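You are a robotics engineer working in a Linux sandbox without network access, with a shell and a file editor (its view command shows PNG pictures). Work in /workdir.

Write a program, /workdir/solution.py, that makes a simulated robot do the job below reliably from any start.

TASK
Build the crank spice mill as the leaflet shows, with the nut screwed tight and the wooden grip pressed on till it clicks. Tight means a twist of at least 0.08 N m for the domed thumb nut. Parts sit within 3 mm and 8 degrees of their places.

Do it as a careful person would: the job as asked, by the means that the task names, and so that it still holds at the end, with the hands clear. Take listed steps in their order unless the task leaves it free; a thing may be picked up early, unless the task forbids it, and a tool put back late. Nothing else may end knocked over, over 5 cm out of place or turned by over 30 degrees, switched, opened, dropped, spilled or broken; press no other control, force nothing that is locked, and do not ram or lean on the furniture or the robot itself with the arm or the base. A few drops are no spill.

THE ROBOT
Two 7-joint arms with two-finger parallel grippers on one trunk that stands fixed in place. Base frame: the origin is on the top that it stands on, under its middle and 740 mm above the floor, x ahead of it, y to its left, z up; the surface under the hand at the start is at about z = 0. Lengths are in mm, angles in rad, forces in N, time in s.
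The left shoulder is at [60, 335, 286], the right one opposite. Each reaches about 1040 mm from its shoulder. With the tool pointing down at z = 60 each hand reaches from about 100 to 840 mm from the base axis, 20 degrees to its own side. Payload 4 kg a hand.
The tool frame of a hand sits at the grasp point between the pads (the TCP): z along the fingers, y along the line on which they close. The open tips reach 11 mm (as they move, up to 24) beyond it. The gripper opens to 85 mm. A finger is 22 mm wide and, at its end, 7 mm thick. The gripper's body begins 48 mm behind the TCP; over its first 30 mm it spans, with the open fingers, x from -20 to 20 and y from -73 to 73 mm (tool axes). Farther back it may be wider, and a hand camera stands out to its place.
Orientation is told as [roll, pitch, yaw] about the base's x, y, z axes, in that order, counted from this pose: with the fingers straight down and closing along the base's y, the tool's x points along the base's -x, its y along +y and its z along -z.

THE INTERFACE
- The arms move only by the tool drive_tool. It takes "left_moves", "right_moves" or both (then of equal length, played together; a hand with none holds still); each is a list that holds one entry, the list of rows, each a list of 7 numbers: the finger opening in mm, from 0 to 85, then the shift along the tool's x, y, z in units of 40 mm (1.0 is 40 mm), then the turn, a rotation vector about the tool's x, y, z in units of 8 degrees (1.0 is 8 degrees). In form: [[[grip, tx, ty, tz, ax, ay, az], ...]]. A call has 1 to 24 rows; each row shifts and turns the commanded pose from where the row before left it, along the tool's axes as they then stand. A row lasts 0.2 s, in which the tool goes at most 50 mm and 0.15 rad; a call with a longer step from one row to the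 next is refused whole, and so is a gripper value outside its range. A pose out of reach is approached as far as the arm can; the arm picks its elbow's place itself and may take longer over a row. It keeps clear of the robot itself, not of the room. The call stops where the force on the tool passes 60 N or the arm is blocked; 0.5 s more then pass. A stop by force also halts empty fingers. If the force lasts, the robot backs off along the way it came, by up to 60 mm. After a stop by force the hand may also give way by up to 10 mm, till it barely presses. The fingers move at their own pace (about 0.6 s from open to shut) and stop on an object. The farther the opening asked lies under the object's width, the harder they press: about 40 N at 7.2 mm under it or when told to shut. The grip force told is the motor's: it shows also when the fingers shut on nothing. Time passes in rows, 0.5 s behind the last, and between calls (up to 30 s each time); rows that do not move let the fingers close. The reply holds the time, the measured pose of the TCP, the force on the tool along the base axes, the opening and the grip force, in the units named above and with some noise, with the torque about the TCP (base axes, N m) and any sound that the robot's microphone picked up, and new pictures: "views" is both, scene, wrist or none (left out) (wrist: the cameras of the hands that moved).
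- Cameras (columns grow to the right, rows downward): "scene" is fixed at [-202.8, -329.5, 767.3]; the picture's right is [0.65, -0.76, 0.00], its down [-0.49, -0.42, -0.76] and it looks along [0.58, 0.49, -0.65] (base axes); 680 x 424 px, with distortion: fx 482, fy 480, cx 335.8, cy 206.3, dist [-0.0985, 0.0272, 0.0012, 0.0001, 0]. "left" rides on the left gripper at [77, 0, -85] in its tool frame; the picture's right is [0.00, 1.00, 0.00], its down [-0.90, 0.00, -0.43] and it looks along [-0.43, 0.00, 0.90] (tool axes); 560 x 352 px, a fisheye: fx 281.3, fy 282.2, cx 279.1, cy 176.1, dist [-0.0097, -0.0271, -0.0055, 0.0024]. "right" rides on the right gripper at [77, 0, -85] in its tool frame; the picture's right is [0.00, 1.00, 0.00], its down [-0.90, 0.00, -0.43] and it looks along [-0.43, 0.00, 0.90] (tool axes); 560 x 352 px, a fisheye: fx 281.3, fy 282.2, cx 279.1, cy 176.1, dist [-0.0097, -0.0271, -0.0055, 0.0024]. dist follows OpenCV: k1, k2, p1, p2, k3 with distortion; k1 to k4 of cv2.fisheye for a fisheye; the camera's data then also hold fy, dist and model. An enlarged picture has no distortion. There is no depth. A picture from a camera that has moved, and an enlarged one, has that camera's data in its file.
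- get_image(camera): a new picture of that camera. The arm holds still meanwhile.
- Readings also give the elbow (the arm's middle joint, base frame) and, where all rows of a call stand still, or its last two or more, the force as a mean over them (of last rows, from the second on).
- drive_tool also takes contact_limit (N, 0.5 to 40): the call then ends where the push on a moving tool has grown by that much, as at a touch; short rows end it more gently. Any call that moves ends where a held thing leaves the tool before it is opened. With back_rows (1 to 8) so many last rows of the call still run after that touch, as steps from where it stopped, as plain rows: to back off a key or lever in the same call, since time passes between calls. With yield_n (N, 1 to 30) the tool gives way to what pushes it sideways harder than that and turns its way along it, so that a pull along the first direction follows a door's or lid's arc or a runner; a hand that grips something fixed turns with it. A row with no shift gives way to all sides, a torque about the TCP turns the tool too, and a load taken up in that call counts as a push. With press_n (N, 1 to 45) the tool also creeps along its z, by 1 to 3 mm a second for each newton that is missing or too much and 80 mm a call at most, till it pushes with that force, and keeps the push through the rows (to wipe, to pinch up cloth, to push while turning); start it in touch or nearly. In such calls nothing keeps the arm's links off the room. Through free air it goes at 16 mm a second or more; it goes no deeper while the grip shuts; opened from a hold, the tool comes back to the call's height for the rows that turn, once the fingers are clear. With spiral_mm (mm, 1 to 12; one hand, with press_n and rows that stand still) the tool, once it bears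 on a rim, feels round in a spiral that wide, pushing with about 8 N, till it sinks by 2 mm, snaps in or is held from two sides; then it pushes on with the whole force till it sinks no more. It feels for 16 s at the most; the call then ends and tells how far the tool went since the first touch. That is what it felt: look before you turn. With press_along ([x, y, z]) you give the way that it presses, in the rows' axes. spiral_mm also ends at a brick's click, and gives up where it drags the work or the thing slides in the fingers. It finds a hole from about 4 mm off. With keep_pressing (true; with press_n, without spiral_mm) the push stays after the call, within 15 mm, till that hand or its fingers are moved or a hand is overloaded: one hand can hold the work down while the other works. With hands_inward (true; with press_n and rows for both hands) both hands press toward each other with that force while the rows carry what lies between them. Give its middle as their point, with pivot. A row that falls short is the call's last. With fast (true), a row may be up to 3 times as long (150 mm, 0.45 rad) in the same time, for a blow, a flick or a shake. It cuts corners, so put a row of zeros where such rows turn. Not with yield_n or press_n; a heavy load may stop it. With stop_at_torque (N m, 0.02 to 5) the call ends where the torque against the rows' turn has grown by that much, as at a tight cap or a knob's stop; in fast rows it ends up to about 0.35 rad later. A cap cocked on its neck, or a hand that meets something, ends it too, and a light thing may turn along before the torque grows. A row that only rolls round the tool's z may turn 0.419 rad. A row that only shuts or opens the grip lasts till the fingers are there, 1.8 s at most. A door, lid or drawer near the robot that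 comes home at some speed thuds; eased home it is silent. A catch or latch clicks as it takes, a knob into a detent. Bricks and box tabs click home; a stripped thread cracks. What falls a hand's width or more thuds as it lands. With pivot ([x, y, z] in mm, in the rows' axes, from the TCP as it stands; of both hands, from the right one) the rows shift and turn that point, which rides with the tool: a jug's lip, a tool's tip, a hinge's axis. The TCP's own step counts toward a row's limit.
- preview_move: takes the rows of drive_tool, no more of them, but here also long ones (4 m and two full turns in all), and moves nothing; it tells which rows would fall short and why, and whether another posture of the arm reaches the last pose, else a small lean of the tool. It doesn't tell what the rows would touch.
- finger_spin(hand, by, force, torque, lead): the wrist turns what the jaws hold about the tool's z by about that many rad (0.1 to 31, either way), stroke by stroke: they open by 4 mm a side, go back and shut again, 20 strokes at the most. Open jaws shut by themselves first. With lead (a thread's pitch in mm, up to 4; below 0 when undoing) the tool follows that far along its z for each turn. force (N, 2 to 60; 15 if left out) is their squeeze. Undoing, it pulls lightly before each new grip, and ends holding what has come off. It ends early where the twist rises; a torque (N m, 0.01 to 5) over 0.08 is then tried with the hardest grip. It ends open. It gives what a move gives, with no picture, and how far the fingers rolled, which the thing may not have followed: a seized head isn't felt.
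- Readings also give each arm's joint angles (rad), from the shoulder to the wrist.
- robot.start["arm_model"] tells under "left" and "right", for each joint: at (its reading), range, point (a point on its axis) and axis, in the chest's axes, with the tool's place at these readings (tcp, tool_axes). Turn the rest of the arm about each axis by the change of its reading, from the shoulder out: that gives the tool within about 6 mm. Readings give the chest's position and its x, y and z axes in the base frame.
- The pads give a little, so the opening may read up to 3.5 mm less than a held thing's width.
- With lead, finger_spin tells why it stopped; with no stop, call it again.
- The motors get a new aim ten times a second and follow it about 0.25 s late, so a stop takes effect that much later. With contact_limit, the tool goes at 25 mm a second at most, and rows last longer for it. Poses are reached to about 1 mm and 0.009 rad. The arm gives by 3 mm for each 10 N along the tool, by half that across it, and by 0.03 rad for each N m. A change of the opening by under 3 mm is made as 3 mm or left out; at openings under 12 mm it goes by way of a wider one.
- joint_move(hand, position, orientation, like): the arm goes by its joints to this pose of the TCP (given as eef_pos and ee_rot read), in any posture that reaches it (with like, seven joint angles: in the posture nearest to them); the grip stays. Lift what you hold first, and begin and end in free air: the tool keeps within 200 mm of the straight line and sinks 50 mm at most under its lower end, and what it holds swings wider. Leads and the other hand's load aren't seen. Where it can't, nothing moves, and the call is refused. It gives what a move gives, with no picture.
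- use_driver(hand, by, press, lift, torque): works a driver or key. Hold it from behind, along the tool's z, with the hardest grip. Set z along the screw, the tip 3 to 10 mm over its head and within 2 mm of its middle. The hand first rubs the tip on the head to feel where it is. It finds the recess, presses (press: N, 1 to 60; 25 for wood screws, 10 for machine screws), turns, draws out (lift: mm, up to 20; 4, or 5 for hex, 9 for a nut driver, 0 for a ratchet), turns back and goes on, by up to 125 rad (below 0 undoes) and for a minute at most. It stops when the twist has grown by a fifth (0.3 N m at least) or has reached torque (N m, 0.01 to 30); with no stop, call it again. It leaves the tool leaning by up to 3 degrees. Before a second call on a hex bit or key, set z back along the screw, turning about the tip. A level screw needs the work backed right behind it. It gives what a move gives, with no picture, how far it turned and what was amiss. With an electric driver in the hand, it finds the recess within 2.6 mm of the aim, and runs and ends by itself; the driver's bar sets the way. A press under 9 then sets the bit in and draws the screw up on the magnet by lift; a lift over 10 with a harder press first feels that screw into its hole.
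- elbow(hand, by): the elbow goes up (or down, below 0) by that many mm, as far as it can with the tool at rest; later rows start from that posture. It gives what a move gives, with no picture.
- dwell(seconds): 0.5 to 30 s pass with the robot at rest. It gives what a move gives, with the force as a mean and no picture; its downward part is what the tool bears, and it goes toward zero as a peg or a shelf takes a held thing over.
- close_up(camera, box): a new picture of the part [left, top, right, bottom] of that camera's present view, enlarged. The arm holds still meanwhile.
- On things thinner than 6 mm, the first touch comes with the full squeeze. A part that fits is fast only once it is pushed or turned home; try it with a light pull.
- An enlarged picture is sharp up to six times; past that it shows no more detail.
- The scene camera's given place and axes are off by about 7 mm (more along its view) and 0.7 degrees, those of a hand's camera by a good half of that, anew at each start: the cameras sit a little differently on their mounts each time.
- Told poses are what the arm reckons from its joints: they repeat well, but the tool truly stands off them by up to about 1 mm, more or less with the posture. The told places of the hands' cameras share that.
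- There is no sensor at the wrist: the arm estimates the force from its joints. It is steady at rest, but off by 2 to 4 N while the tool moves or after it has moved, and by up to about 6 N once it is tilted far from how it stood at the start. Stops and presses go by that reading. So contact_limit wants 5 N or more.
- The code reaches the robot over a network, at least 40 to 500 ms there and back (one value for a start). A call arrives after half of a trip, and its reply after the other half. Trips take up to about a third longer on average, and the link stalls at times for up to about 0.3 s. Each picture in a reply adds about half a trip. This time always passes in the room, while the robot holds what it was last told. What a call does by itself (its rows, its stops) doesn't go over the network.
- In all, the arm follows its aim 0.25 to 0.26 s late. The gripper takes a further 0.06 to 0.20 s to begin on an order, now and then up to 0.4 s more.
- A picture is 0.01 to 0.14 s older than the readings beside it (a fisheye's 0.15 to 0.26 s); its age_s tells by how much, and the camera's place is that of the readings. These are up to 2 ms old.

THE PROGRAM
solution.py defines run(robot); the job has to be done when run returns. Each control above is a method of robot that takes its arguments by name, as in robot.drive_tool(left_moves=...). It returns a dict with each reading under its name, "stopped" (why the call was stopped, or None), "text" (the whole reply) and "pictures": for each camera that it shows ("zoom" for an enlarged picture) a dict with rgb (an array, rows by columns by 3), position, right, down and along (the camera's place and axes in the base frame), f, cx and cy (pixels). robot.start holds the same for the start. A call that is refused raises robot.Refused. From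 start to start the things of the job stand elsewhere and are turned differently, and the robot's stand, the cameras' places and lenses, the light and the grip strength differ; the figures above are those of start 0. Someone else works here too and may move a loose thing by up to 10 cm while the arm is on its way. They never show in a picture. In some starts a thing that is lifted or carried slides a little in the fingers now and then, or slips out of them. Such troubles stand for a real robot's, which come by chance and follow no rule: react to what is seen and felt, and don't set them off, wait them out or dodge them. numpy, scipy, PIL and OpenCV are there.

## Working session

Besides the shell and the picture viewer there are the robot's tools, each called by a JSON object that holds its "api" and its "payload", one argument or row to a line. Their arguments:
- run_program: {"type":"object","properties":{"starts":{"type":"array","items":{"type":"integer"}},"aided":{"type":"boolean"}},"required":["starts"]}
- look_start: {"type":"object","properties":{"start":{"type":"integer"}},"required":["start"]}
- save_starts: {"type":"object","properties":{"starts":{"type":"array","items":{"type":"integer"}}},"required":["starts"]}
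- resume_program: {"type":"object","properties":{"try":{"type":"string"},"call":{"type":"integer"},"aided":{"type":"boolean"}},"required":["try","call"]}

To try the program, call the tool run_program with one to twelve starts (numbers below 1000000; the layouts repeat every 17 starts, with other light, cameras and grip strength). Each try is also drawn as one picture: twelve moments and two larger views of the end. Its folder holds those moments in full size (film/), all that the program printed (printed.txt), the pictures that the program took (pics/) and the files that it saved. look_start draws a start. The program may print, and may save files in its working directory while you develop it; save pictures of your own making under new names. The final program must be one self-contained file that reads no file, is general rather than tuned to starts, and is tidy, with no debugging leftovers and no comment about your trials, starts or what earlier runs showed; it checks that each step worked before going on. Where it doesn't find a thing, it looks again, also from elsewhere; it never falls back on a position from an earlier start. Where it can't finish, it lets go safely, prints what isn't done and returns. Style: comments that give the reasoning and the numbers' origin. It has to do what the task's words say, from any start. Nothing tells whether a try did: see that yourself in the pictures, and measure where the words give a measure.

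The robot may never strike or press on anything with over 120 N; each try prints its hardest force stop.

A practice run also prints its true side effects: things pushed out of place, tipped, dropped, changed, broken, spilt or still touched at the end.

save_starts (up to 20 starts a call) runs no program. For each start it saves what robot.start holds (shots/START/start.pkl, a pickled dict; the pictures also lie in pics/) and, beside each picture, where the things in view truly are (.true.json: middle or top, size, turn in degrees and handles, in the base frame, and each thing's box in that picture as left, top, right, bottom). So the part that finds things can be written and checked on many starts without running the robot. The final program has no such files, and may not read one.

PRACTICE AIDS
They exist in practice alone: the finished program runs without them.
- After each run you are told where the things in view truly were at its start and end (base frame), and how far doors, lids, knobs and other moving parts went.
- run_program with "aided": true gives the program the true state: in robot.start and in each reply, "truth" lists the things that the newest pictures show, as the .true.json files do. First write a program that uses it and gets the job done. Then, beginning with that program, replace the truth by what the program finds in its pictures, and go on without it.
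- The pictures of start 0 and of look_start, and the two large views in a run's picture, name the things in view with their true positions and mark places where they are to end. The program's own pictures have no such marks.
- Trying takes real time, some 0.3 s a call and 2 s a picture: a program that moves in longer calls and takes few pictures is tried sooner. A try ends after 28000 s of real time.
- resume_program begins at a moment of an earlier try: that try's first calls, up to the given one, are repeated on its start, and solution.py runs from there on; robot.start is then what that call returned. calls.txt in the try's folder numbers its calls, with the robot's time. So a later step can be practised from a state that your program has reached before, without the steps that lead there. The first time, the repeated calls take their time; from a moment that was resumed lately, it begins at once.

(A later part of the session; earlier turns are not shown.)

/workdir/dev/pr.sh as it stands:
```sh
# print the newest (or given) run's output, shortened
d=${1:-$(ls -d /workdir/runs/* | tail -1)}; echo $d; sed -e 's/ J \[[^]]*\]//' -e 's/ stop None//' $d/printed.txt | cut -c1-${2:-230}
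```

```bash
cd /workdir; for r in 009 010 012; do echo "=== $r"; awk '/^def brief/{f=1;next} /^def lower/{g=1} f{print}' runs/${r}*/solution.py | tail -50 | cut -c1-260; done; echo; tail -45 runs/009*/solution.py | cut -c1-250
```

```text
=== 009
=== 010
=== 012

    for a in rig.arms: a.go(shifted(a.aim,UP*(250-a.aim[2,3])))
    rz=lambda d:about_z(np.radians(d))
    B=measure(L,'body',pose(rz(-81),[433,171,0]),-1.0,SLIDE+SWIVEL+LIFT,d=270)
    c=B[:3,3]
    R.travel(R.looking_at(c+UP*130,300,1.2,1.45,-1.1),250); show(R,'watcher')
    for yaw in (1.2+np.pi,1.2+np.pi/2+np.pi):
        L.travel(pose(downward(yaw),c+[0,30,140]))
        for w in (85,30,3):
            L.jaws(w); watch(R,c+[0,30,185],95,'gripper'); D[-1]['other']=L.pose; D[-1]['w']=L.width
    L.jaws(85)
    # drawer
    F=measure(L,'drawer',pose(rz(-94),[266,397,4])@pose(None,[0,-30,0]),np.pi-.07,SLIDE+SWIVEL+LIFT,d=240)
    g=pose(downward(np.pi/2,-.25),[0,40,8+tip_reach(78)])
    take(L,F@g,85,'drawer',up=50,squeeze=70); G=inverse(L.pose)@F
    L.go(shifted(L.aim,UP*60),rest=1); G=inhand(L,'drawer',G,(0,1,2,3,4,5))
    F=B@pose(None,[0,-160,0]); F[2,3]=0
    L.travel(shifted(F,UP*8)@inverse(G),130); lower(L,8.5,'staged'); L.jaws(85); L.go(shifted(L.aim,UP*80))
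    F=measure(L,'drawer',F,np.pi,SLIDE+SWIVEL+LIFT,d=240,h=150)
    g=pose(downward(-np.pi/2),[0,15,8+tip_reach(78)])
    take(L,F@g,85,'drawer',up=50,squeeze=70); G=inverse(L.pose)@F
    L.go(shifted(L.aim,UP*60),rest=1); G=inhand(L,'drawer',G,(0,1,2,3,4,5))
    at=lambda y,z:B@pose(None,[0,y,z])@inverse(G)
    L.travel(at(-50-86-6,14),130); L.settle(at(-50-86-6,14)); show(L,'before'); watch(R,c+[-70,0,40],110,'w')
    print(L.drive(at(-95,14),step=3,contact_limit=6,rest=1)); show(L,'in'); watch(R,c+[-70,0,40],110,'w')
    lower(L,1.5,'set'); L.jaws(85); L.go(shifted(L.aim,UP*60)); L.jaws(0); truth(rig,'drawer','body')
    p=lambda y:B@pose(downward(-np.pi/2),[0,y,24+23.5])
    L.travel(p(-95-26-11-10)); print(L.drive(p(-50-26-11+1),step=3,contact_limit=6,rest=2)); show(L,'pushed'); print(L.rig.reading['text'][-300:]); watch(R,c+[-70,0,40],110,'w')
    L.go(p(-100)); L.go(shifted(L.aim,UP*100)); truth(rig,'drawer','body'); L.jaws(70)
    # ring
    B=measure(L,'body',B,-1.8,SLIDE+SWIVEL+LIFT,d=270)
    F=measure(L,'ring burr',pose(None,[274,537,4]),-1.8,SLIDE+LIFT)
    take(L,F@pose(downward(-1.8),[0,0,20.5+tip_reach(52)]),66,'ring'); G=inverse(L.pose)@F
    L.go(shifted(L.aim,UP*60),rest=1); G=inhand(L,'ring burr',G)
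    goal=pose(None,B[:3,3]+UP*90)@inverse(G)
    L.travel(goal,170); L.settle(goal); G=inhand(L,'ring burr',G); watch(R,c+UP*110,70,'w')
    lower(L,23,'ring in'); watch(R,c+UP*110,70,'w'); L.jaws(62); L.go(shifted(L.aim,UP*80)); truth(rig,'burr','body')
    # spindle
    F=measure(L,'spindle',pose(rz(-94),[445,384,5]),np.radians(-94),SLIDE+SWIVEL+TILT,slants=(.35,.6),d=280,h=220)
    take(L,F@pose(downward(0),[0,0,127+tip_reach(6)]),24,'spindle',up=40); G=inverse(L.pose)@F
    L.go(shifted(L.aim,UP*30),step=10,rest=1); show(L,'lifted'); G=inhand(L,'spindle',G,(0,1,3,4))
    goal=pose(rz(-81),B[:3,3]+UP*104)@inverse(G)
    L.travel(goal); L.settle(goal); G=inhand(L,'spindle',G,(0,1,3,4)); watch(R,c+UP*120,30,'stub'); watch(R,c+UP*260,80,'w')
    lower(L,40,'spindle mid',step=3); lower(L,18,'spindle in',step=1); print('foot',(L.pose@G)[:3,3]); watch(R,c+UP*150,90,'w')
    L.jaws(20); L.go(shifted(L.aim,UP*50),rest=1); truth(rig,'burr','body'); watch(R,c+UP*150,90,'w')
    F=measure(L,'hopper',pose(None,[383,489,4]),-1.8,SLIDE+LIFT,d=250,h=250); show(L,'end')
```

```bash
cd /workdir; for r in 014 016 018; do echo "=== $r"; tac runs/${r}*/solution.py | awk '{print} /^def run/{exit}' | tac | cut -c1-260; done; sh dev/pr.sh runs/018_start0 200 | head -70
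```

```text
=== 014
def run(robot):
    rig=setup(robot); L,R=rig.left,rig.right; R.opening=0; L.jaws(85)
    c=np.array([433.4,170.7,0]); top=c+UP*197.8
    G=inverse(pose(downward(0),[0,0,24.5]))@pose(turn([0,-.04,0]),[1.2,0,.4])
    F=pose(about_z(-.3),[250,20,4])
    R.travel(shifted(F,UP*8)@inverse(G),120); lower(R,9,'set',step=1); R.jaws(28); R.go(shifted(R.aim,UP*50)); truth(rig,'crank arm'); R.jaws(50)
    F=measure(R,'crank',F,np.pi-.3,range(6),slants=(.2,.5),d=200,h=0)
    take(R,F@pose(downward(np.pi),[0,0,1+tip_reach(18)]),28,'crank'); G=inverse(R.pose)@F
    R.go(shifted(R.aim,UP*30),step=10,rest=1); inhand(R,'crank',G,range(6)); G=inhand(R,'crank',G,(0,1,5)); truth(rig,'crank arm')
    P=pose(about_z(np.radians(-80)),top+UP*4); goal=P@inverse(G)
    R.travel(goal@pose(None,[-30,20,-6])); inhand(R,'crank',G,range(6))
    v=keep(R.zoom(ball(top-UP*12,18)),'tip'); f=fit(TIP,pose(P[:3,:3],top-UP*146.6),[v],SLIDE+SWIVEL,1.5,others=[(SHAPES['crank'],R.pose@G)]); print('tip',desc(f.frame),f.shares)
    goal=shifted(f.frame,UP*150.6)@inverse(G); R.go(goal,rest=1); R.settle(goal); watch(L,top,25,'w')
    if not lower(R,12,'on thread',step=1.5):
        R.settle(shifted(goal,-UP*12)); watch(L,top-UP*10,25,'w'); keep(R.zoom(ball(top-UP*5,18)),'w'); lower(R,13,'on square',step=.7)
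    print('foot',(R.pose@G)[:3,3]); watch(L,top-UP*10,25,'w'); keep(R.zoom(ball(top-UP*10,18)),'w')
    R.jaws(28); R.go(shifted(R.aim,UP*40)); truth(rig,'crank arm','spindle','body'); watch(L,top-UP*10,60,'w'); R.jaws(38)
    F=measure(R,'nut',pose(None,[360,-88,4]),3.3,SLIDE+LIFT,d=200,h=240,doubt=3)
    take(R,F@pose(downward(3.3),[0,0,2+tip_reach(24)]),38,'nut'); G=inverse(R.pose)@F
    R.go(shifted(R.aim,UP*30),rest=1); inhand(R,'nut',G,range(5)); G=inhand(R,'nut',G)
    R.travel(pose(downward(3.6,0),[400,110,255])); watch(L,(R.pose@G)[:3,3],20,'under')
    thread_on(R,L,'nut',G,top,186,4.2,c)
    show(R,'end')
=== 016
def run(robot):
    rig=setup(robot); L,R=rig.left,rig.right; R.opening=0
    c=np.array([433.4,170.7,0]); top=c+UP*197.8
    show(R,'start'); 
    r=rig.call('finger_spin',hand='right',by=4.0,force=15,torque=0.12,lead=0.8); brief(r); R.aim=R.pose; R.opening=R.width
    yaw=np.radians(tr(rig,'crank arm')['yaw']); print('crank yaw',np.degrees(yaw))
    fork=pose(downward(yaw+np.pi,-1.45),c+level(yaw)*88+UP*177)
    L.jaws(40); L.go(shifted(fork,level(yaw)*60),rest=1); L.go(fork,step=10,rest=1); L.settle(fork); L.jaws(17); show(L,'fork'); watch(L,top-UP*10,60,'w')
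    keep(R.snap(),'w')
    for k in range(7):
        r=rig.call('finger_spin',hand='right',by=12.0,force=15,torque=0.15,lead=0.8); brief(r); R.aim=R.pose; R.opening=R.width
        show(R,'spin'); show(L,'fork'); truth(rig,'crank arm','spindle','body','nut'); watch(L,top-UP*10,30,'w')
        if r['stopped'] or r['fingers rolled']<11: break
    print(r.keys())
=== 018
def run(robot):
    rig=setup(robot); L,R=rig.left,rig.right; R.opening=R.width; L.opening=17
    c=np.array([433.4,170.7,0]); top=c+UP*197.8
    R.go(shifted(R.aim,UP*45)); 
    yaw=np.radians(108)
    fork=pose(downward(yaw+np.pi,-np.pi/2),c+level(yaw)*88+UP*177)
    L.jaws(24); L.go(shifted(fork,-UP*24),rest=1); L.jaws(0)
    anvil=shifted(fork,UP*(178.3-11-177)); L.go(anvil,step=3,rest=2); L.settle(anvil); show(L,'anvil'); truth(rig,'crank arm','spindle','nut','hopper')
    R.jaws(44)
    F=measure(R,'grip',pose(None,[226,-94,4]),2.6,SLIDE+LIFT,d=200,h=250,doubt=3)
    take(R,F@pose(downward(2.6),[0,0,10+tip_reach(28)]),44,'grip'); G=inverse(R.pose)@F
    R.go(shifted(R.aim,UP*30),rest=1); inhand(R,'grip',G,range(5)); G=inhand(R,'grip',G)
    t=tr(rig,'crank grip'); print(t, desc(R.pose@G))
    C=pose(about_z(yaw),c+UP*178); pin=carry(C,[78,0,24])
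    Y=yaw+np.pi
    P=pose(about_z(Y-2.6),pin+UP*4); goal=P@inverse(G)
    R.travel(goal@pose(None,[-22,0,-6]),260); G=inhand(R,'grip',G)
    v=keep(R.zoom(ball(pin-UP*10,25)),'pin'); keep(R.snap(),'pin')
    END=Shape([Box((50,85.8),(-5.8,5.8),(0.3,5.7)),SHAPES['crank'].solids[2]],spacing=.7)
    f=fit(END,C,[v],SLIDE,2.5,others=[(SHAPES['grip'],R.pose@G)]); print('pin',desc(f.frame),f.shares,carry(f.frame,[78,0,24]))
    truth(rig,'crank arm')
    P[:2,3]=carry(f.frame,[78,0,24])[:2]; goal=P@inverse(G)
    R.go(goal,rest=1); R.settle(goal); keep(R.zoom(ball(pin,30)),'w'); keep(L.snap(),'w')
    lower(R,26,'grip on',step=1,limit=6); print('foot',(R.pose@G)[:3,3]); brief(rig.reading); show(L); truth(rig,'crank','spindle','nut','hopper'); keep(R.zoom(ball(pin,30)),'w')
    for n in (8,12,16,20,25,30,36):
        R.drive(R.aim,rest=10,press_n=n); R.aim=R.pose; print('PRESS',n,'foot',(R.pose@G)[:3,3]); brief(rig.reading); show(R); show(L); truth(rig,'crank arm','grip','spindle','nut','hopper','body'); keep(R.zoom(ball(pin,30)),'w')
        if 'click' in rig.reading['text']: print(rig.reading.keys()); break
    R.jaws(40); R.go(shifted(R.aim,UP*40)); L.go(shifted(L.aim,-UP*15),step=3); L.go(shifted(L.aim,level(yaw)*60)); truth(rig,'crank arm','grip','spindle','nut','hopper','body'); keep(L.snap(),'w'); keep(L.zoom(ball(pin,30)),'w')
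runs/018_start0
anvil l t 845.8 pos [406.7, 254.4, 166.9] lag [ 0.8  0.6 -0.6] rot [-2.751, -1.567, 1.492] F [1.8, 0.4, 2.5] T [0.38, 0.2, -0.41] w 0.0 gf 30.0
   truth brass hopper [433.0, 171.0, 111.0] 59.0 0 [86.0, 136.0]
   truth hopper cover [432.0, 171.0, 143.0] -59.0 0 [130.0, 156.0]
   truth crank arm [421.0, 207.0, 190.0] 107.0 0 [178.0, 202.0]
   truth domed thumb nut [432.0, 170.0, 197.0] 176.0 0 [187.0, 208.0]
measure grip [225.6  -94.14   4.29] [0. 0. 0.] [0.56 0.54]
None
grip down r t 872.3 pos [225.7, -94.6, 37.3] lag [ 0.1 -0.6  0. ] rot [0.002, 0.004, 2.599] F [1.5, 0.4, -1.1] T [-0.13, 0.12, -0.04] w 44.0 gf 0.0
grip shut r t 873.4 pos [225.5, -94.4, 37.4] lag [-0.1 -0.4  0.1] rot [0.002, 0.004, 2.599] F [0.1, -0.1, -1.1] T [-0.12, -0.13, -0.09] w 27.8 gf 39.8
inhand grip [ 0.52 -0.73 -0.43] [-1.06 -1.6   0.03] [0.66]
inhand grip [ 0.44 -0.65  0.  ] [-0.  0. -0.] [0.65]
{'name': 'crank grip', 'centre': [226.0, -95.0, 51.0], 'size': [28.0, 28.0, 33.0], 'yaw': -46.0, 'tilt': 0, 'foot_top_z': [34.0, 67.0]} [226.34 -94.59  34.79] [-0.  0. -0.]
inhand grip [0.04 0.02 0.  ] [0. 0. 0.] [0.61]
pin [434.21 170.73 178.  ] [  0.   0. 108.] [0.64] [410.11 244.91 202.  ]
   truth crank arm [421.0, 207.0, 190.0] 107.0 0 [178.0, 202.0]
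grip on r t 900.7 pos [410.1, 244.9, 218.4] lag [0. 0. 0.] rot [0.002, 0.004, -1.257] F [1.6, -2.0, 1.3] T [0.2, 0.17, -0.06] w 27.8 gf 39.6 stop stopped in row 24 (right hand): the force on the tool 
foot [409.91 245.56 185.29]
time: 900.7 | right joints allow a turn about the tool's z of: [4.014, -2.269] | stopped in row 24 (right hand): the force on the tool changed by as much as was asked; the commanded pose now lies on t
 l t 900.7 pos [406.8, 254.5, 166.6] lag [ 0.9  0.7 -0.9] rot [-2.828, -1.567, 1.569] F [0.4, -0.1, 1.9] T [0.24, 0.23, -0.28] w 0.0 gf 29.6 stop stopped in row 24 (right hand): the force on the tool 
   truth brass hopper [433.0, 171.0, 111.0] 59.0 0 [86.0, 136.0]
   truth hopper cover [432.0, 171.0, 143.0] -59.0 0 [130.0, 156.0]
   truth crank arm [421.0, 208.0, 190.0] 107.0 0 [177.0, 202.0]
   truth domed thumb nut [432.0, 171.0, 197.0] 176.0 0 [187.0, 207.0]
   truth crank grip [410.0, 246.0, 201.0] 93.0 0 [185.0, 218.0]
   truth crank tray [338.0, -28.0, 7.0] -94.0 0 [0.0, 13.0]
PRESS 8 foot [410.2 246.3 183.9]
time: 904.2 | right joints allow a turn about the tool's z of: [4.014, -2.269]
 r t 904.2 pos [410.3, 245.5, 217.0] lag [0. 0. 0.] rot [0.006, 0.007, -1.257] F [1.3, -1.2, 8.0] T [-0.03, 0.13, -0.05] w 27.8 gf 39.7
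 l t 904.2 pos [406.9, 254.6, 165.4] lag [ 1.   0.8 -2.1] rot [-2.707, -1.569, 1.448] F [1.2, 0.8, 1.9] T [0.26, 0.24, -0.28] w 0.0 gf 29.9
   truth mill body [433.0, 171.0, 43.0] -81.0 0 [0.0, 86.0]
   truth brass hopper [433.0, 171.0, 111.0] 59.0 0 [86.0, 136.0]
   truth hopper cover [432.0, 171.0, 143.0] -59.0 0 [130.0, 156.0]
   truth crank arm [421.0, 208.0, 189.0] 106.0 1 [176.0, 202.0]
   truth domed thumb nut [432.0, 171.0, 197.0] 176.0 0 [187.0, 208.0]
   truth crank grip [410.0, 246.0, 200.0] 93.0 0 [184.0, 217.0]
PRESS 12 foot [410.7 246.4 182.8]
time: 907.7 | right joints allow a turn about the tool's z of: [4.014, -2.269]
 r t 907.7 pos [410.8, 245.5, 215.9] lag [0. 0. 0.] rot [0.007, 0.01, -1.257] F [-0.2, -2.0, 11.9] T [0.08, 0.02, -0.05] w 27.8 gf 39.8
 l t 907.7 pos [407.1, 254.8, 164.8] lag [ 1.2  1.  -2.7] rot [-2.527, -1.569, 1.271] F [2.2, 0.7, -0.5] T [0.45, 0.28, -0.2] w 0.0 gf 29.9
   truth mill body [433.0, 171.0, 43.0] -81.0 0 [0.0, 86.0]
   truth brass hopper [433.0, 171.0, 111.0] 59.0 0 [86.0, 136.0]
   truth hopper cover [432.0, 171.0, 143.0] -59.0 0 [130.0, 156.0]
   truth crank arm [422.0, 208.0, 189.0] 107.0 2 [175.0, 203.0]
   truth domed thumb nut [432.0, 171.0, 197.0] 176.0 0 [187.0, 208.0]
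   truth crank grip [411.0, 246.0, 199.0] 93.0 0 [182.0, 216.0]
PRESS 16 foot [410.59 247.17 180.91]
time: 911.1 | right joints allow a turn about the tool's z of: [4.014, -2.269] | heard: snap
 r t 911.1 pos [410.6, 246.1, 214.0] lag [0. 0. 0.] rot [0.011, 0.014, -1.257] F [-1.3, -0.2, 16.2] T [-0.17, -0.13, -0.09] w 27.8 gf 39.9
 l t 911.1 pos [406.9, 254.9, 164.1] lag [ 1.   1.1 -3.4] rot [-2.455, -1.569, 1.199] F [1.4, 0.1, -5.3] T [0.27, 0.33, -0.13] w 0.0 gf 29.9
   truth mill body [433.0, 171.0, 43.0] -81.0 0 [0.0, 86.0]
   truth brass hopper [433.0, 171.0, 111.0] 59.0 0 [86.0, 136.0]
   truth hopper cover [432.0, 171.0, 143.0] -59.0 0 [130.0, 156.0]
   truth crank arm [422.0, 208.0, 189.0] 107.0 3 [175.0, 203.0]
   truth domed thumb nut [432.0, 171.0, 197.0] 176.0 0 [187.0, 208.0]
   truth crank grip [410.0, 247.0, 198.0] 93.0 3 [181.0, 215.0]
PRESS 20 foot [410.17 248.01 176.81]
time: 914.7 | right joints allow a turn about the tool's z of: [4.014, -2.269]
 r t 914.7 pos [410.2, 246.8, 209.9] lag [0. 0. 0.] rot [0.012, 0.018, -1.255] F [0.9, -1.5, 18.4] T [0.27, 0.15, -0.1] w 27.8 gf 39.8
 l t 914.7 pos [406.7, 254.7, 160.7] lag [ 0.8  0.9 -6.8] rot [-0.342, -1.562, -0.916] F [1.4, -1.1, -6.5] T [0.38, 0.33, -0.03] w 0.0 gf 30.2
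   truth mill body [433.0, 171.0, 43.0] -81.0 0 [0.0, 86.0]
   truth brass hopper [433.0, 171.0, 111.0] 59.0 0 [86.0, 136.0]
   truth hopper cover [432.0, 171.0, 143.0] -59.0 0 [130.0, 156.0]
   truth crank arm [421.0, 209.0, 187.0] 107.0 5 [171.0, 204.0]
   truth domed thumb nut [432.0, 171.0, 198.0] 178.0 1 [187.0, 208.0]
   truth crank grip [410.0, 248.0, 194.0] 93.0 5 [177.0, 212.0]
PRESS 25 foot [410.56 248.26 158.41]
time: 918.2 | right joints allow a turn about the tool's z of: [4.189, -2.269]
 r t 918.2 pos [410.5, 247.1, 191.5] lag [0. 0. 0.] rot [0.014, 0.016, -1.255] F [-2.3, -1.5, 20.0] T [0.17, -0.22, -0.04] w 27.4 gf 39.9
 l t 918.2 pos [406.5, 254.8, 159.0] lag [ 0.6  1.  -8.5] rot [-0.229, -1.557, -1.028] F [3.1, -1.2, -5.6] T [0.47, 0.34, -0.22] w 0.0 gf 30.3
```

```bash
cd /workdir; OMP_NUM_THREADS=1 python3 dev/layouts.py | cut -c1-200
```

```text
0 14 leaflet [624.0, 164.0, 133.0] -90.0 body [433.0, 171.0] -81.0 tilts {'crank arm': 23} crank [-1.0, 45.0]
1 14 leaflet [640.0, -129.0, 133.0] -88.0 body [353.0, -101.0] 40.0 tilts {'crank arm': 6} crank [4.0, 37.0]
2 14 leaflet [642.0, -111.0, 133.0] -91.0 body [370.0, -104.0] -83.0 tilts {} crank [0.0, 24.0]
3 14 leaflet [636.0, -110.0, 133.0] -90.0 body [440.0, -131.0] -73.0 tilts {} crank [13.0, 37.0]
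4 14 leaflet [636.0, 90.0, 133.0] -90.0 body [319.0, 72.0] 83.0 tilts {} crank [4.0, 28.0]
5 14 leaflet [534.0, 210.0, 793.0] -90.0 body [291.0, 194.0] -159.0 tilts {'crank arm': 46} crank [-2.0, 30.0]
6 14 leaflet [646.0, -122.0, 133.0] -91.0 body [407.0, -102.0] -171.0 tilts {} crank [12.0, 36.0]
7 14 leaflet [645.0, 96.0, 133.0] -89.0 body [397.0, 95.0] -125.0 tilts {'crank arm': 20} crank [3.0, 38.0]
8 14 leaflet [644.0, 204.0, 133.0] -90.0 body [345.0, 169.0] 67.0 tilts {} crank [12.0, 36.0]
9 14 leaflet [636.0, -110.0, 133.0] -90.0 body [376.0, -83.0] -9.0 tilts {'crank arm': 12} crank [0.0, 44.0]
10 14 leaflet [632.0, -129.0, 133.0] -92.0 body [411.0, -142.0] 25.0 tilts {} crank [11.0, 37.0]
11 14 leaflet [586.0, 40.0, 133.0] -90.0 body [371.0, 91.0] 79.0 tilts {} crank [0.0, 24.0]
12 14 leaflet [590.0, 204.0, 133.0] -90.0 body [330.0, 255.0] 19.0 tilts {} crank [0.0, 24.0]
13 14 leaflet [643.0, -147.0, 133.0] -90.0 body [371.0, -116.0] -132.0 tilts {} crank [0.0, 24.0]
14 14 leaflet [636.0, -110.0, 133.0] -90.0 body [365.0, -110.0] -91.0 tilts {} crank [12.0, 36.0]
15 14 leaflet [647.0, 110.0, 133.0] -90.0 body [318.0, 90.0] -180.0 tilts {} crank [14.0, 38.0]
16 14 leaflet [595.0, -131.0, 133.0] -90.0 body [314.0, -89.0] 131.0 tilts {} crank [13.0, 37.0]
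```

View /tmp/a.png

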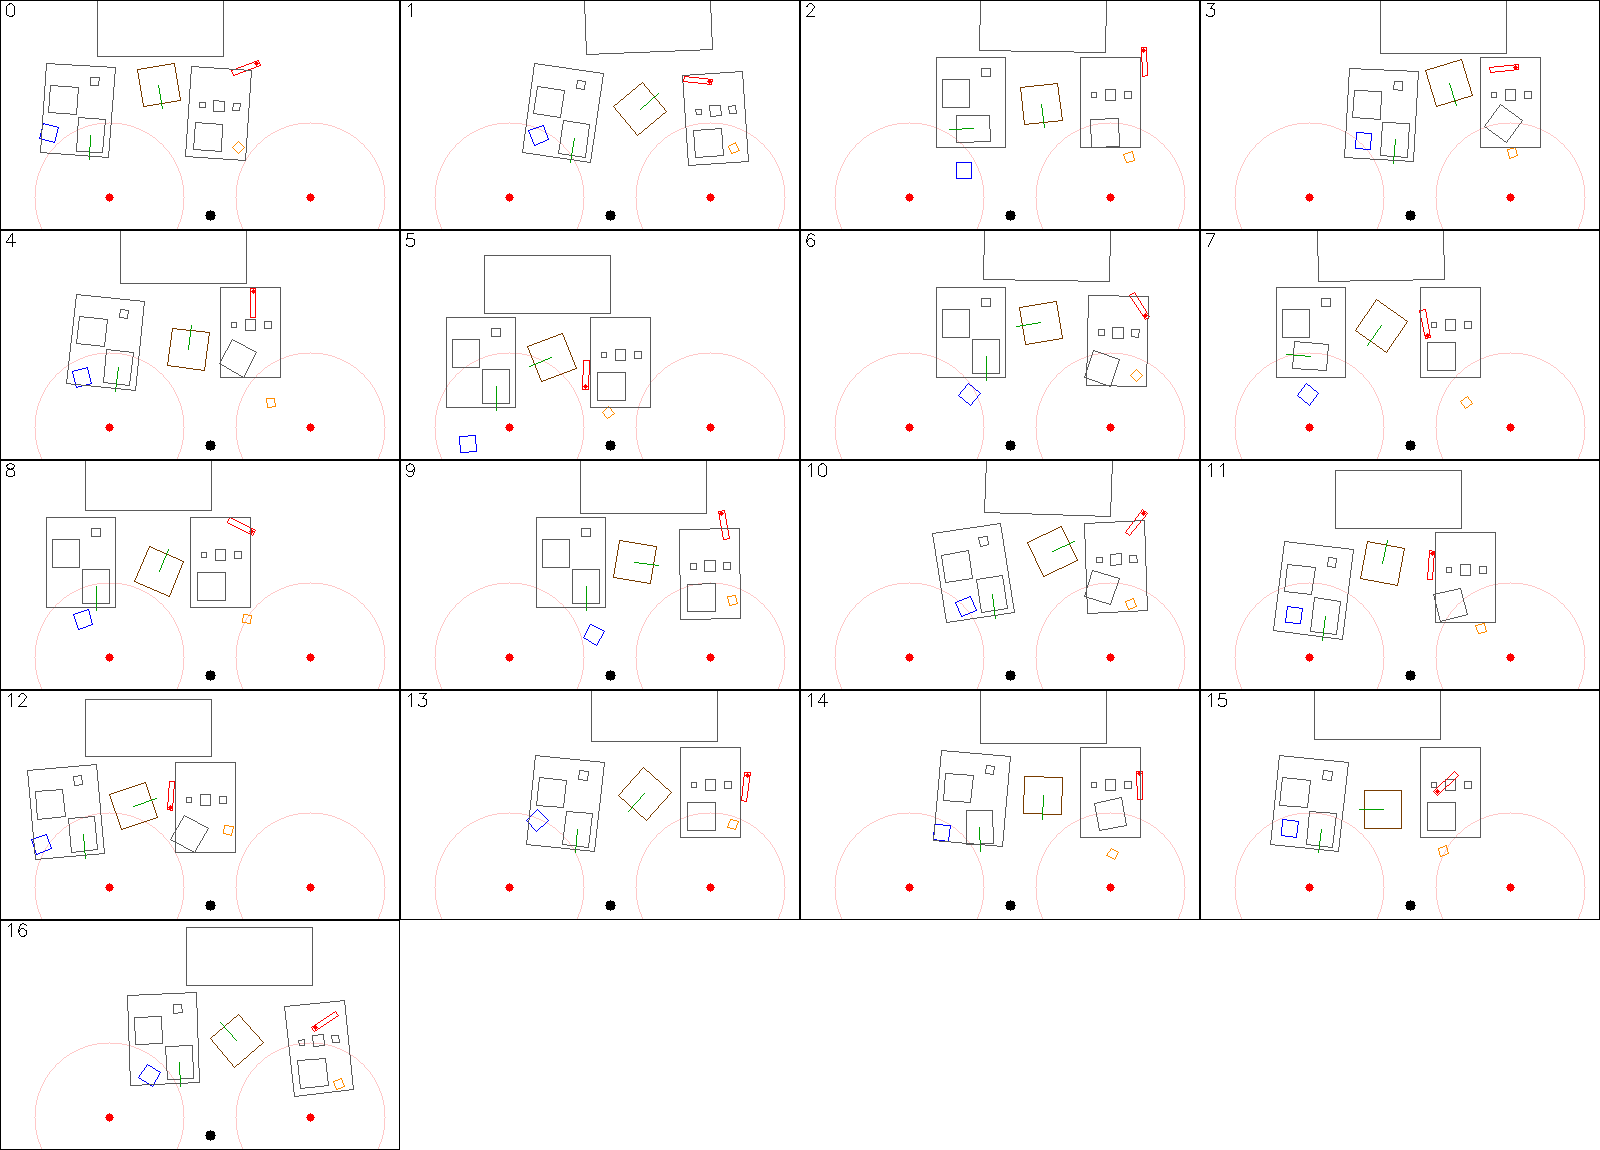

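```bash
cd /workdir; for r in 010 012 015 016; do echo "=== $r"; tac runs/${r}*/solution.py | awk '{print} /^def run/{exit}' | tac | cut -c1-240; done; sh dev/pr.sh runs/016_start0 330 | head -30
```

```text
=== 010
def run(robot):
    rig=setup(robot); L,R=rig.left,rig.right
    for a in rig.arms: a.go(shifted(a.aim,UP*(250-a.aim[2,3])))
    rz=lambda d:about_z(np.radians(d))
    B=measure(L,'body',pose(rz(-81),[433,171,0]),-1.0,SLIDE+SWIVEL+LIFT,d=270)
    c=B[:3,3]
    R.travel(R.looking_at(c+UP*130,300,1.57,1.45,-1.1),250); show(R,'watcher')
    for yaw in (-1.57,np.pi):
        L.travel(pose(downward(yaw),c+[0,30,140]))
        for w in (85,30,3):
            L.jaws(w); watch(R,c+[0,30,185],95,'gripper'); D[-1]['other']=L.pose; D[-1]['w']=L.width
    L.jaws(85)
    # drawer
    F=measure(L,'drawer',pose(rz(-94),[266,397,4])@pose(None,[0,-30,0]),np.pi-.07,SLIDE+SWIVEL+LIFT,d=240)
    g=pose(downward(-np.pi/2,-.25),[0,40,8+tip_reach(78)])
    take(L,F@g,85,'drawer',up=50,squeeze=70); G=inverse(L.pose)@F
    L.go(shifted(L.aim,UP*60),rest=1); G=inhand(L,'drawer',G,(0,1,2,3,4,5))
    F=B@pose(None,[0,-160,0]); F[2,3]=0
    L.travel(shifted(F,UP*8)@inverse(G),130); lower(L,8.5,'staged'); L.jaws(85); L.go(shifted(L.aim,UP*80))
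    F=measure(L,'drawer',F,np.pi,SLIDE+SWIVEL+LIFT,d=240,h=150)
    g=pose(downward(-np.pi/2),[0,15,8+tip_reach(78)])
    take(L,F@g,85,'drawer',up=50,squeeze=70); G=inverse(L.pose)@F
    L.go(shifted(L.aim,UP*60),rest=1); G=inhand(L,'drawer',G,(0,1,2,3,4,5))
    at=lambda y,z:B@pose(None,[0,y,z])@inverse(G)
    L.travel(at(-50-86-6,14),130); L.settle(at(-50-86-6,14)); show(L,'before'); watch(R,c+[-70,0,40],110,'w')
    print(L.drive(at(-95,14),step=3,contact_limit=6,rest=1)); show(L,'in'); watch(R,c+[-70,0,40],110,'w')
    lower(L,1.5,'set'); L.jaws(85); L.go(shifted(L.aim,UP*60)); L.jaws(0); truth(rig,'drawer','body')
    p=lambda y:B@pose(downward(-np.pi/2),[0,y,24+23.5])
    L.travel(p(-95-26-11-10)); print(L.drive(p(-50-26-11+1),step=3,contact_limit=6,rest=2)); show(L,'pushed'); print(L.rig.reading['text'][-300:]); watch(R,c+[-70,0,40],110,'w')
    L.go(p(-100)); L.go(shifted(L.aim,UP*100)); truth(rig,'drawer','body'); L.jaws(70)
    # ring
    B=measure(L,'body',B,-1.8,SLIDE+SWIVEL+LIFT,d=270)
    F=measure(L,'ring burr',pose(None,[274,537,4]),-1.8,SLIDE+LIFT)
    take(L,F@pose(downward(-1.8),[0,0,20.5+tip_reach(52)]),66,'ring'); G=inverse(L.pose)@F
    L.go(shifted(L.aim,UP*60),rest=1); G=inhand(L,'ring burr',G)
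    goal=pose(None,B[:3,3]+UP*90)@inverse(G)
    L.travel(goal,170); L.settle(goal); G=inhand(L,'ring burr',G); watch(R,c+UP*110,70,'w')
    lower(L,23,'ring in'); watch(R,c+UP*110,70,'w'); L.jaws(62); L.go(shifted(L.aim,UP*80)); truth(rig,'burr','body')
    # spindle
    F=measure(L,'spindle',pose(rz(-94),[445,384,5]),np.radians(-94),SLIDE+SWIVEL+TILT,slants=(.35,.6),d=280,h=220)
    take(L,F@pose(downward(0),[0,0,127+tip_reach(6)]),24,'spindle',up=40); G=inverse(L.pose)@F
    L.go(shifted(L.aim,UP*30),step=10,rest=1); show(L,'lifted'); G=inhand(L,'spindle',G,(0,1,3,4))
    goal=pose(rz(-81),B[:3,3]+UP*104)@inverse(G)
    L.travel(goal); L.settle(goal); G=inhand(L,'spindle',G,(0,1,3,4)); watch(R,c+UP*120,30,'stub'); watch(R,c+UP*260,80,'w')
    lower(L,40,'spindle mid',step=3); lower(L,18,'spindle in',step=1); print('foot',(L.pose@G)[:3,3]); watch(R,c+UP*150,90,'w')
    L.jaws(20); L.go(shifted(L.aim,UP*50),rest=1); truth(rig,'burr','body'); watch(R,c+UP*150,90,'w')
    F=measure(L,'hopper',pose(None,[383,489,4]),-1.8,SLIDE+LIFT,d=250,h=250); show(L,'end')
=== 012
def run(robot):
    rig=setup(robot); L,R=rig.left,rig.right
    c=np.array([433.4,170.7,0]); top=c+UP*197.5
    R.go(shifted(R.aim,UP*60))
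    for name,xy,tip,wd,seat in (('cover',(293,-57),15.5,24,130),('collar',(367,25),2.5,18,156),('setting ring',(363,-30),2,35,168)):
        R.jaws(wd+14)
        F=measure(R,name,pose(None,[*xy,4]),3.3,SLIDE+LIFT,d=200,h=150,doubt=3)
        take(R,F@pose(downward(3.3),[0,0,tip+tip_reach(wd)]),wd+14,name); G=inverse(R.pose)@F
        R.go(shifted(R.aim,UP*30),rest=1); G=inhand(R,name,G)
        thread_on(R,L,name,G,top,seat,3.6,c)
        R.jaws(wd+10); R.go(shifted(R.aim,UP*(240-R.aim[2,3]))); truth(rig,name,'spindle','body')
    F=pose(Rotation.from_euler('xyz',[-20,10.6,-67.9],degrees=True).as_matrix(),[471.5,-85,18.3])
    R.jaws(50); F=measure(R,'crank',F,-1.2,range(6),slants=(.05,.35,.6),d=200,h=200)
    tool=F@pose(downward(0),[0,0,1+tip_reach(18)])
    R.jaws(28); back=tool@pose(None,[0,0,-40]); R.travel(back); R.settle(back); print(R.drive(tool,step=4,contact_limit=8,rest=1)); R.settle(tool); show(R,'down')
    R.jaws(0); show(R,'shut'); G=inverse(R.pose)@F
    R.go(shifted(R.aim,UP*30),step=10,rest=1); G=inhand(R,'crank',G,(0,1,2,3,4,5)); truth(rig,'crank arm')
    P=pose(about_z(np.radians(-80)),top+UP*4); goal=P@inverse(G)
    R.travel(goal@pose(None,[-16,0,-6])); G=inhand(R,'crank',G,(0,1,5)); watch(L,top+[0,-30,10],60,'w')
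    v=keep(R.zoom(ball(top-UP*12,18)),'tip'); f=fit(TIP,pose(P[:3,:3],top-UP*146.6),[v],SLIDE+SWIVEL,1.5,others=[(SHAPES['crank'],R.pose@G)]); print('tip',desc(f.frame),f.shares)
    goal=shifted(f.frame,UP*150.6)@inverse(G); R.go(goal,rest=1); R.settle(goal); watch(L,top,25,'w')
    if not lower(R,12,'on thread',step=1.5):
        R.settle(shifted(goal,-UP*12)); watch(L,top-UP*10,25,'w'); keep(R.zoom(ball(top-UP*5,18)),'w'); lower(R,13,'on square',step=.7)
    print('foot',(R.pose@G)[:3,3]); watch(L,top-UP*10,25,'w'); keep(R.zoom(ball(top-UP*10,18)),'w')
    R.jaws(28); R.go(shifted(R.aim,UP*40)); truth(rig,'crank arm','spindle','body'); watch(L,top-UP*10,60,'w')
    F=measure(R,'nut',pose(None,[360,-88,4]),3.3,SLIDE+LIFT,d=200,h=240,doubt=3); show(R,'end'); R.jaws(38)
=== 015
def run(robot):
    rig=setup(robot); L,R=rig.left,rig.right; R.opening=0
    c=np.array([433.4,170.7,0]); top=c+UP*197.8
    show(R,'start'); truth(rig,'crank arm','spindle','body','nut'); watch(L,top-UP*10,60,'w')
    for k in range(6):
        r=rig.call('finger_spin',hand='right',by=12.0,force=15,torque=0.12,lead=0.8); print(r['text']); R.aim=R.pose; R.opening=R.width
        show(R,'spin'); truth(rig,'crank arm','spindle','body','nut'); watch(L,top-UP*10,60,'w')
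=== 016
def run(robot):
    rig=setup(robot); L,R=rig.left,rig.right; R.opening=0
    c=np.array([433.4,170.7,0]); top=c+UP*197.8
    show(R,'start'); 
    r=rig.call('finger_spin',hand='right',by=4.0,force=15,torque=0.12,lead=0.8); brief(r); R.aim=R.pose; R.opening=R.width
    yaw=np.radians(tr(rig,'crank arm')['yaw']); print('crank yaw',np.degrees(yaw))
    fork=pose(downward(yaw+np.pi,-1.45),c+level(yaw)*88+UP*177)
    L.jaws(40); L.go(shifted(fork,level(yaw)*60),rest=1); L.go(fork,step=10,rest=1); L.settle(fork); L.jaws(17); show(L,'fork'); watch(L,top-UP*10,60,'w')
    keep(R.snap(),'w')
    for k in range(7):
        r=rig.call('finger_spin',hand='right',by=12.0,force=15,torque=0.15,lead=0.8); brief(r); R.aim=R.pose; R.opening=R.width
        show(R,'spin'); show(L,'fork'); truth(rig,'crank arm','spindle','body','nut'); watch(L,top-UP*10,30,'w')
        if r['stopped'] or r['fingers rolled']<11: break
    print(r.keys())
runs/016_start0
start r t 622.2 pos [434.9, 170.9, 217.8] lag [0. 0. 0.] rot [-0.001, 0.003, -1.471] F [0.3, 0.4, 1.8] T [-0.02, 0.06, -0.01] w 23.3 gf 40.2 stop stopped in row 6 (right hand): the force on the tool changed by as much as was asked; the commanded pose now lies on the row's line, as far along as the tool got
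time: 642.4 | fingers rolled: 3.997 | strokes: 3
crank yaw 110.0
fork l t 654.6 pos [402.7, 253.5, 177.5] lag [-0.5  0.3 -0.1] rot [-0.007, -1.449, -1.208] F [1.7, -0.6, 2.5] T [0.45, 0.24, -0.52] w 17.0 gf 0.0
time: 703.2 | fingers rolled: 12.008 | strokes: 5
spin r t 703.2 pos [433.1, 171.0, 215.8] lag [0. 0. 0.] rot [0.003, 0.005, 1.408] F [-0.5, 0.3, -0.5] T [-0.01, -0.14, -0.11] w 35.5 gf 0.1
fork l t 703.2 pos [402.8, 253.5, 177.5] lag [-0.4  0.3 -0.1] rot [-0.005, -1.448, -1.209] F [1.5, -0.6, 2.3] T [0.43, 0.23, -0.48] w 17.0 gf 0.0
   truth mill body [433.0, 171.0, 43.0] -81.0 0 [0.0, 86.0]
   truth crank arm [421.0, 209.0, 186.0] 108.0 10 [166.0, 206.0]
   truth domed thumb nut [433.0, 171.0, 201.0] 159.0 0 [190.0, 211.0]
time: 761.2 | fingers rolled: 12.008 | strokes: 5
spin r t 761.2 pos [432.6, 171.7, 215.2] lag [0. 0. 0.] rot [-0.007, -0.004, 1.974] F [-0.9, -2.9, -1.8] T [0.36, -0.08, -0.03] w 35.5 gf 0.1
fork l t 761.2 pos [402.8, 253.5, 177.5] lag [-0.4  0.3 -0.1] rot [-0.005, -1.448, -1.209] F [1.5, -0.7, 2.2] T [0.45, 0.23, -0.48] w 17.0 gf 0.0
   truth mill body [433.0, 171.0, 43.0] -81.0 0 [0.0, 86.0]
   truth crank arm [421.0, 209.0, 187.0] 108.0 7 [169.0, 205.0]
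   truth domed thumb nut [433.0, 171.0, 199.0] -167.0 0 [189.0, 209.0]
time: 817.7 | fingers rolled: 12.008 | strokes: 5
spin r t 817.7 pos [432.0, 170.3, 213.7] lag [0. 0. 0.] rot [-0.017, 0.007, 2.541] F [0.7, -1.0, -0.8] T [-0.01, -0.01, -0.1] w 35.5 gf 0.1
fork l t 817.7 pos [402.8, 253.5, 177.5] lag [-0.4  0.3 -0.1] rot [-0.005, -1.448, -1.209] F [1.5, -0.7, 2.4] T [0.45, 0.24, -0.46] w 17.0 gf 0.1
   truth mill body [433.0, 171.0, 43.0] -81.0 0 [0.0, 86.0]
   truth crank arm [421.0, 208.0, 189.0] 108.0 4 [174.0, 204.0]
   truth domed thumb nut [433.0, 171.0, 198.0] -133.0 0 [188.0, 208.0]
time: 832.9 | fingers rolled: 0.838 | strokes: 2 | stopped: the twist at the wrist rose to the torque asked for
spin r t 832.9 pos [430.3, 170.3, 213.6] lag [0. 0. 0.] rot [-0.021, 0.004, 2.404] F [0.8, -0.2, 0.2] T [0.0, 0.06, 0.06] w 35.9 gf 0.0 stop the twist at the wrist rose to the torque asked for
fork l t 832.9 pos [402.8, 253.5, 177.5] lag [-0.4  0.3 -0.1] rot [-0.005, -1.448, -1.209] F [0.6, -0.7, 2.0] T [0.31, 0.24, -0.26] w 17.0 gf 0.1 stop the twist at the wrist rose to the torque asked for
   truth mill body [433.0, 171.0, 43.0] -81.0 0 [0.0, 86.0]
   truth crank arm [420.0, 208.0, 189.0] 107.0 2 [175.0, 203.0]
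   truth domed thumb nut [431.0, 171.0, 197.0] 175.0 1 [187.0, 208.0]
dict_keys(['stopped', 'text', 'time', 'left_eef_pos', 'left_ee_rot', 'left_force', 'left_mean force', 'left_wrist_torque', 'left_grip_width', 'left_grasp_force', 'left_joint angles', 'left_elbow', 'right_eef_pos', 'right_ee_rot', 'right_force', 'right_mean force', 'right_wrist_torque', 'right_grip_width', 'right_grasp_force', 'r
```

```bash
cd /workdir; df -h /workdir | tail -1; du -sh runs; ls runs/019_start17/pics | head -12; head -12 runs/019_start17/calls.txt | cut -c1-200; ls -la runs/019_start17/pics | head -8; cat runs/019_start17/pics/$(ls runs/019_start17/pics | grep zoom.json | head -1)
```

```text
/dev/vda        252G  2.3G   79G   3% /
787M	runs
000_left.json
000_left.png
000_right.json
000_right.png
000_scene.json
000_scene.png
010_zoom.json
010_zoom.png
011_left.json
011_left.png
014_zoom.json
014_zoom.png
1 1.5 s drive_tool
2 3.0 s drive_tool
3 10.9 s joint_move
4 18.5 s joint_move
5 22.8 s drive_tool
6 24.6 s elbow
7 24.8 s close_up
8 25.1 s get_image
9 29.9 s drive_tool
10 30.1 s close_up
11 30.4 s get_image
12 33.0 s drive_tool
total 8860
drwxr-xr-x 2 agent agent   4096 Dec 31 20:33 .
drwxr-xr-x 4 agent agent   4096 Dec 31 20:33 ..
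-rw-r--r-- 1 agent agent    270 Jan  1  1970 000_left.json
-rw-r--r-- 1 agent agent 245090 Jan  1  1970 000_left.png
-rw-r--r-- 1 agent agent    272 Jan  1  1970 000_right.json
-rw-r--r-- 1 agent agent 241573 Jan  1  1970 000_right.png
-rw-r--r-- 1 agent agent    273 Jan  1  1970 000_scene.json
{"position": [515.3, 135.9, 329.6], "right": [-0.3931, -0.9195, 0.0016], "down": [-0.83, 0.3555, 0.4298], "along": [-0.3957, 0.1676, -0.9029], "f": 885.7, "cx": 268.9, "cy": 446.9, "age_s": 0.206}
```

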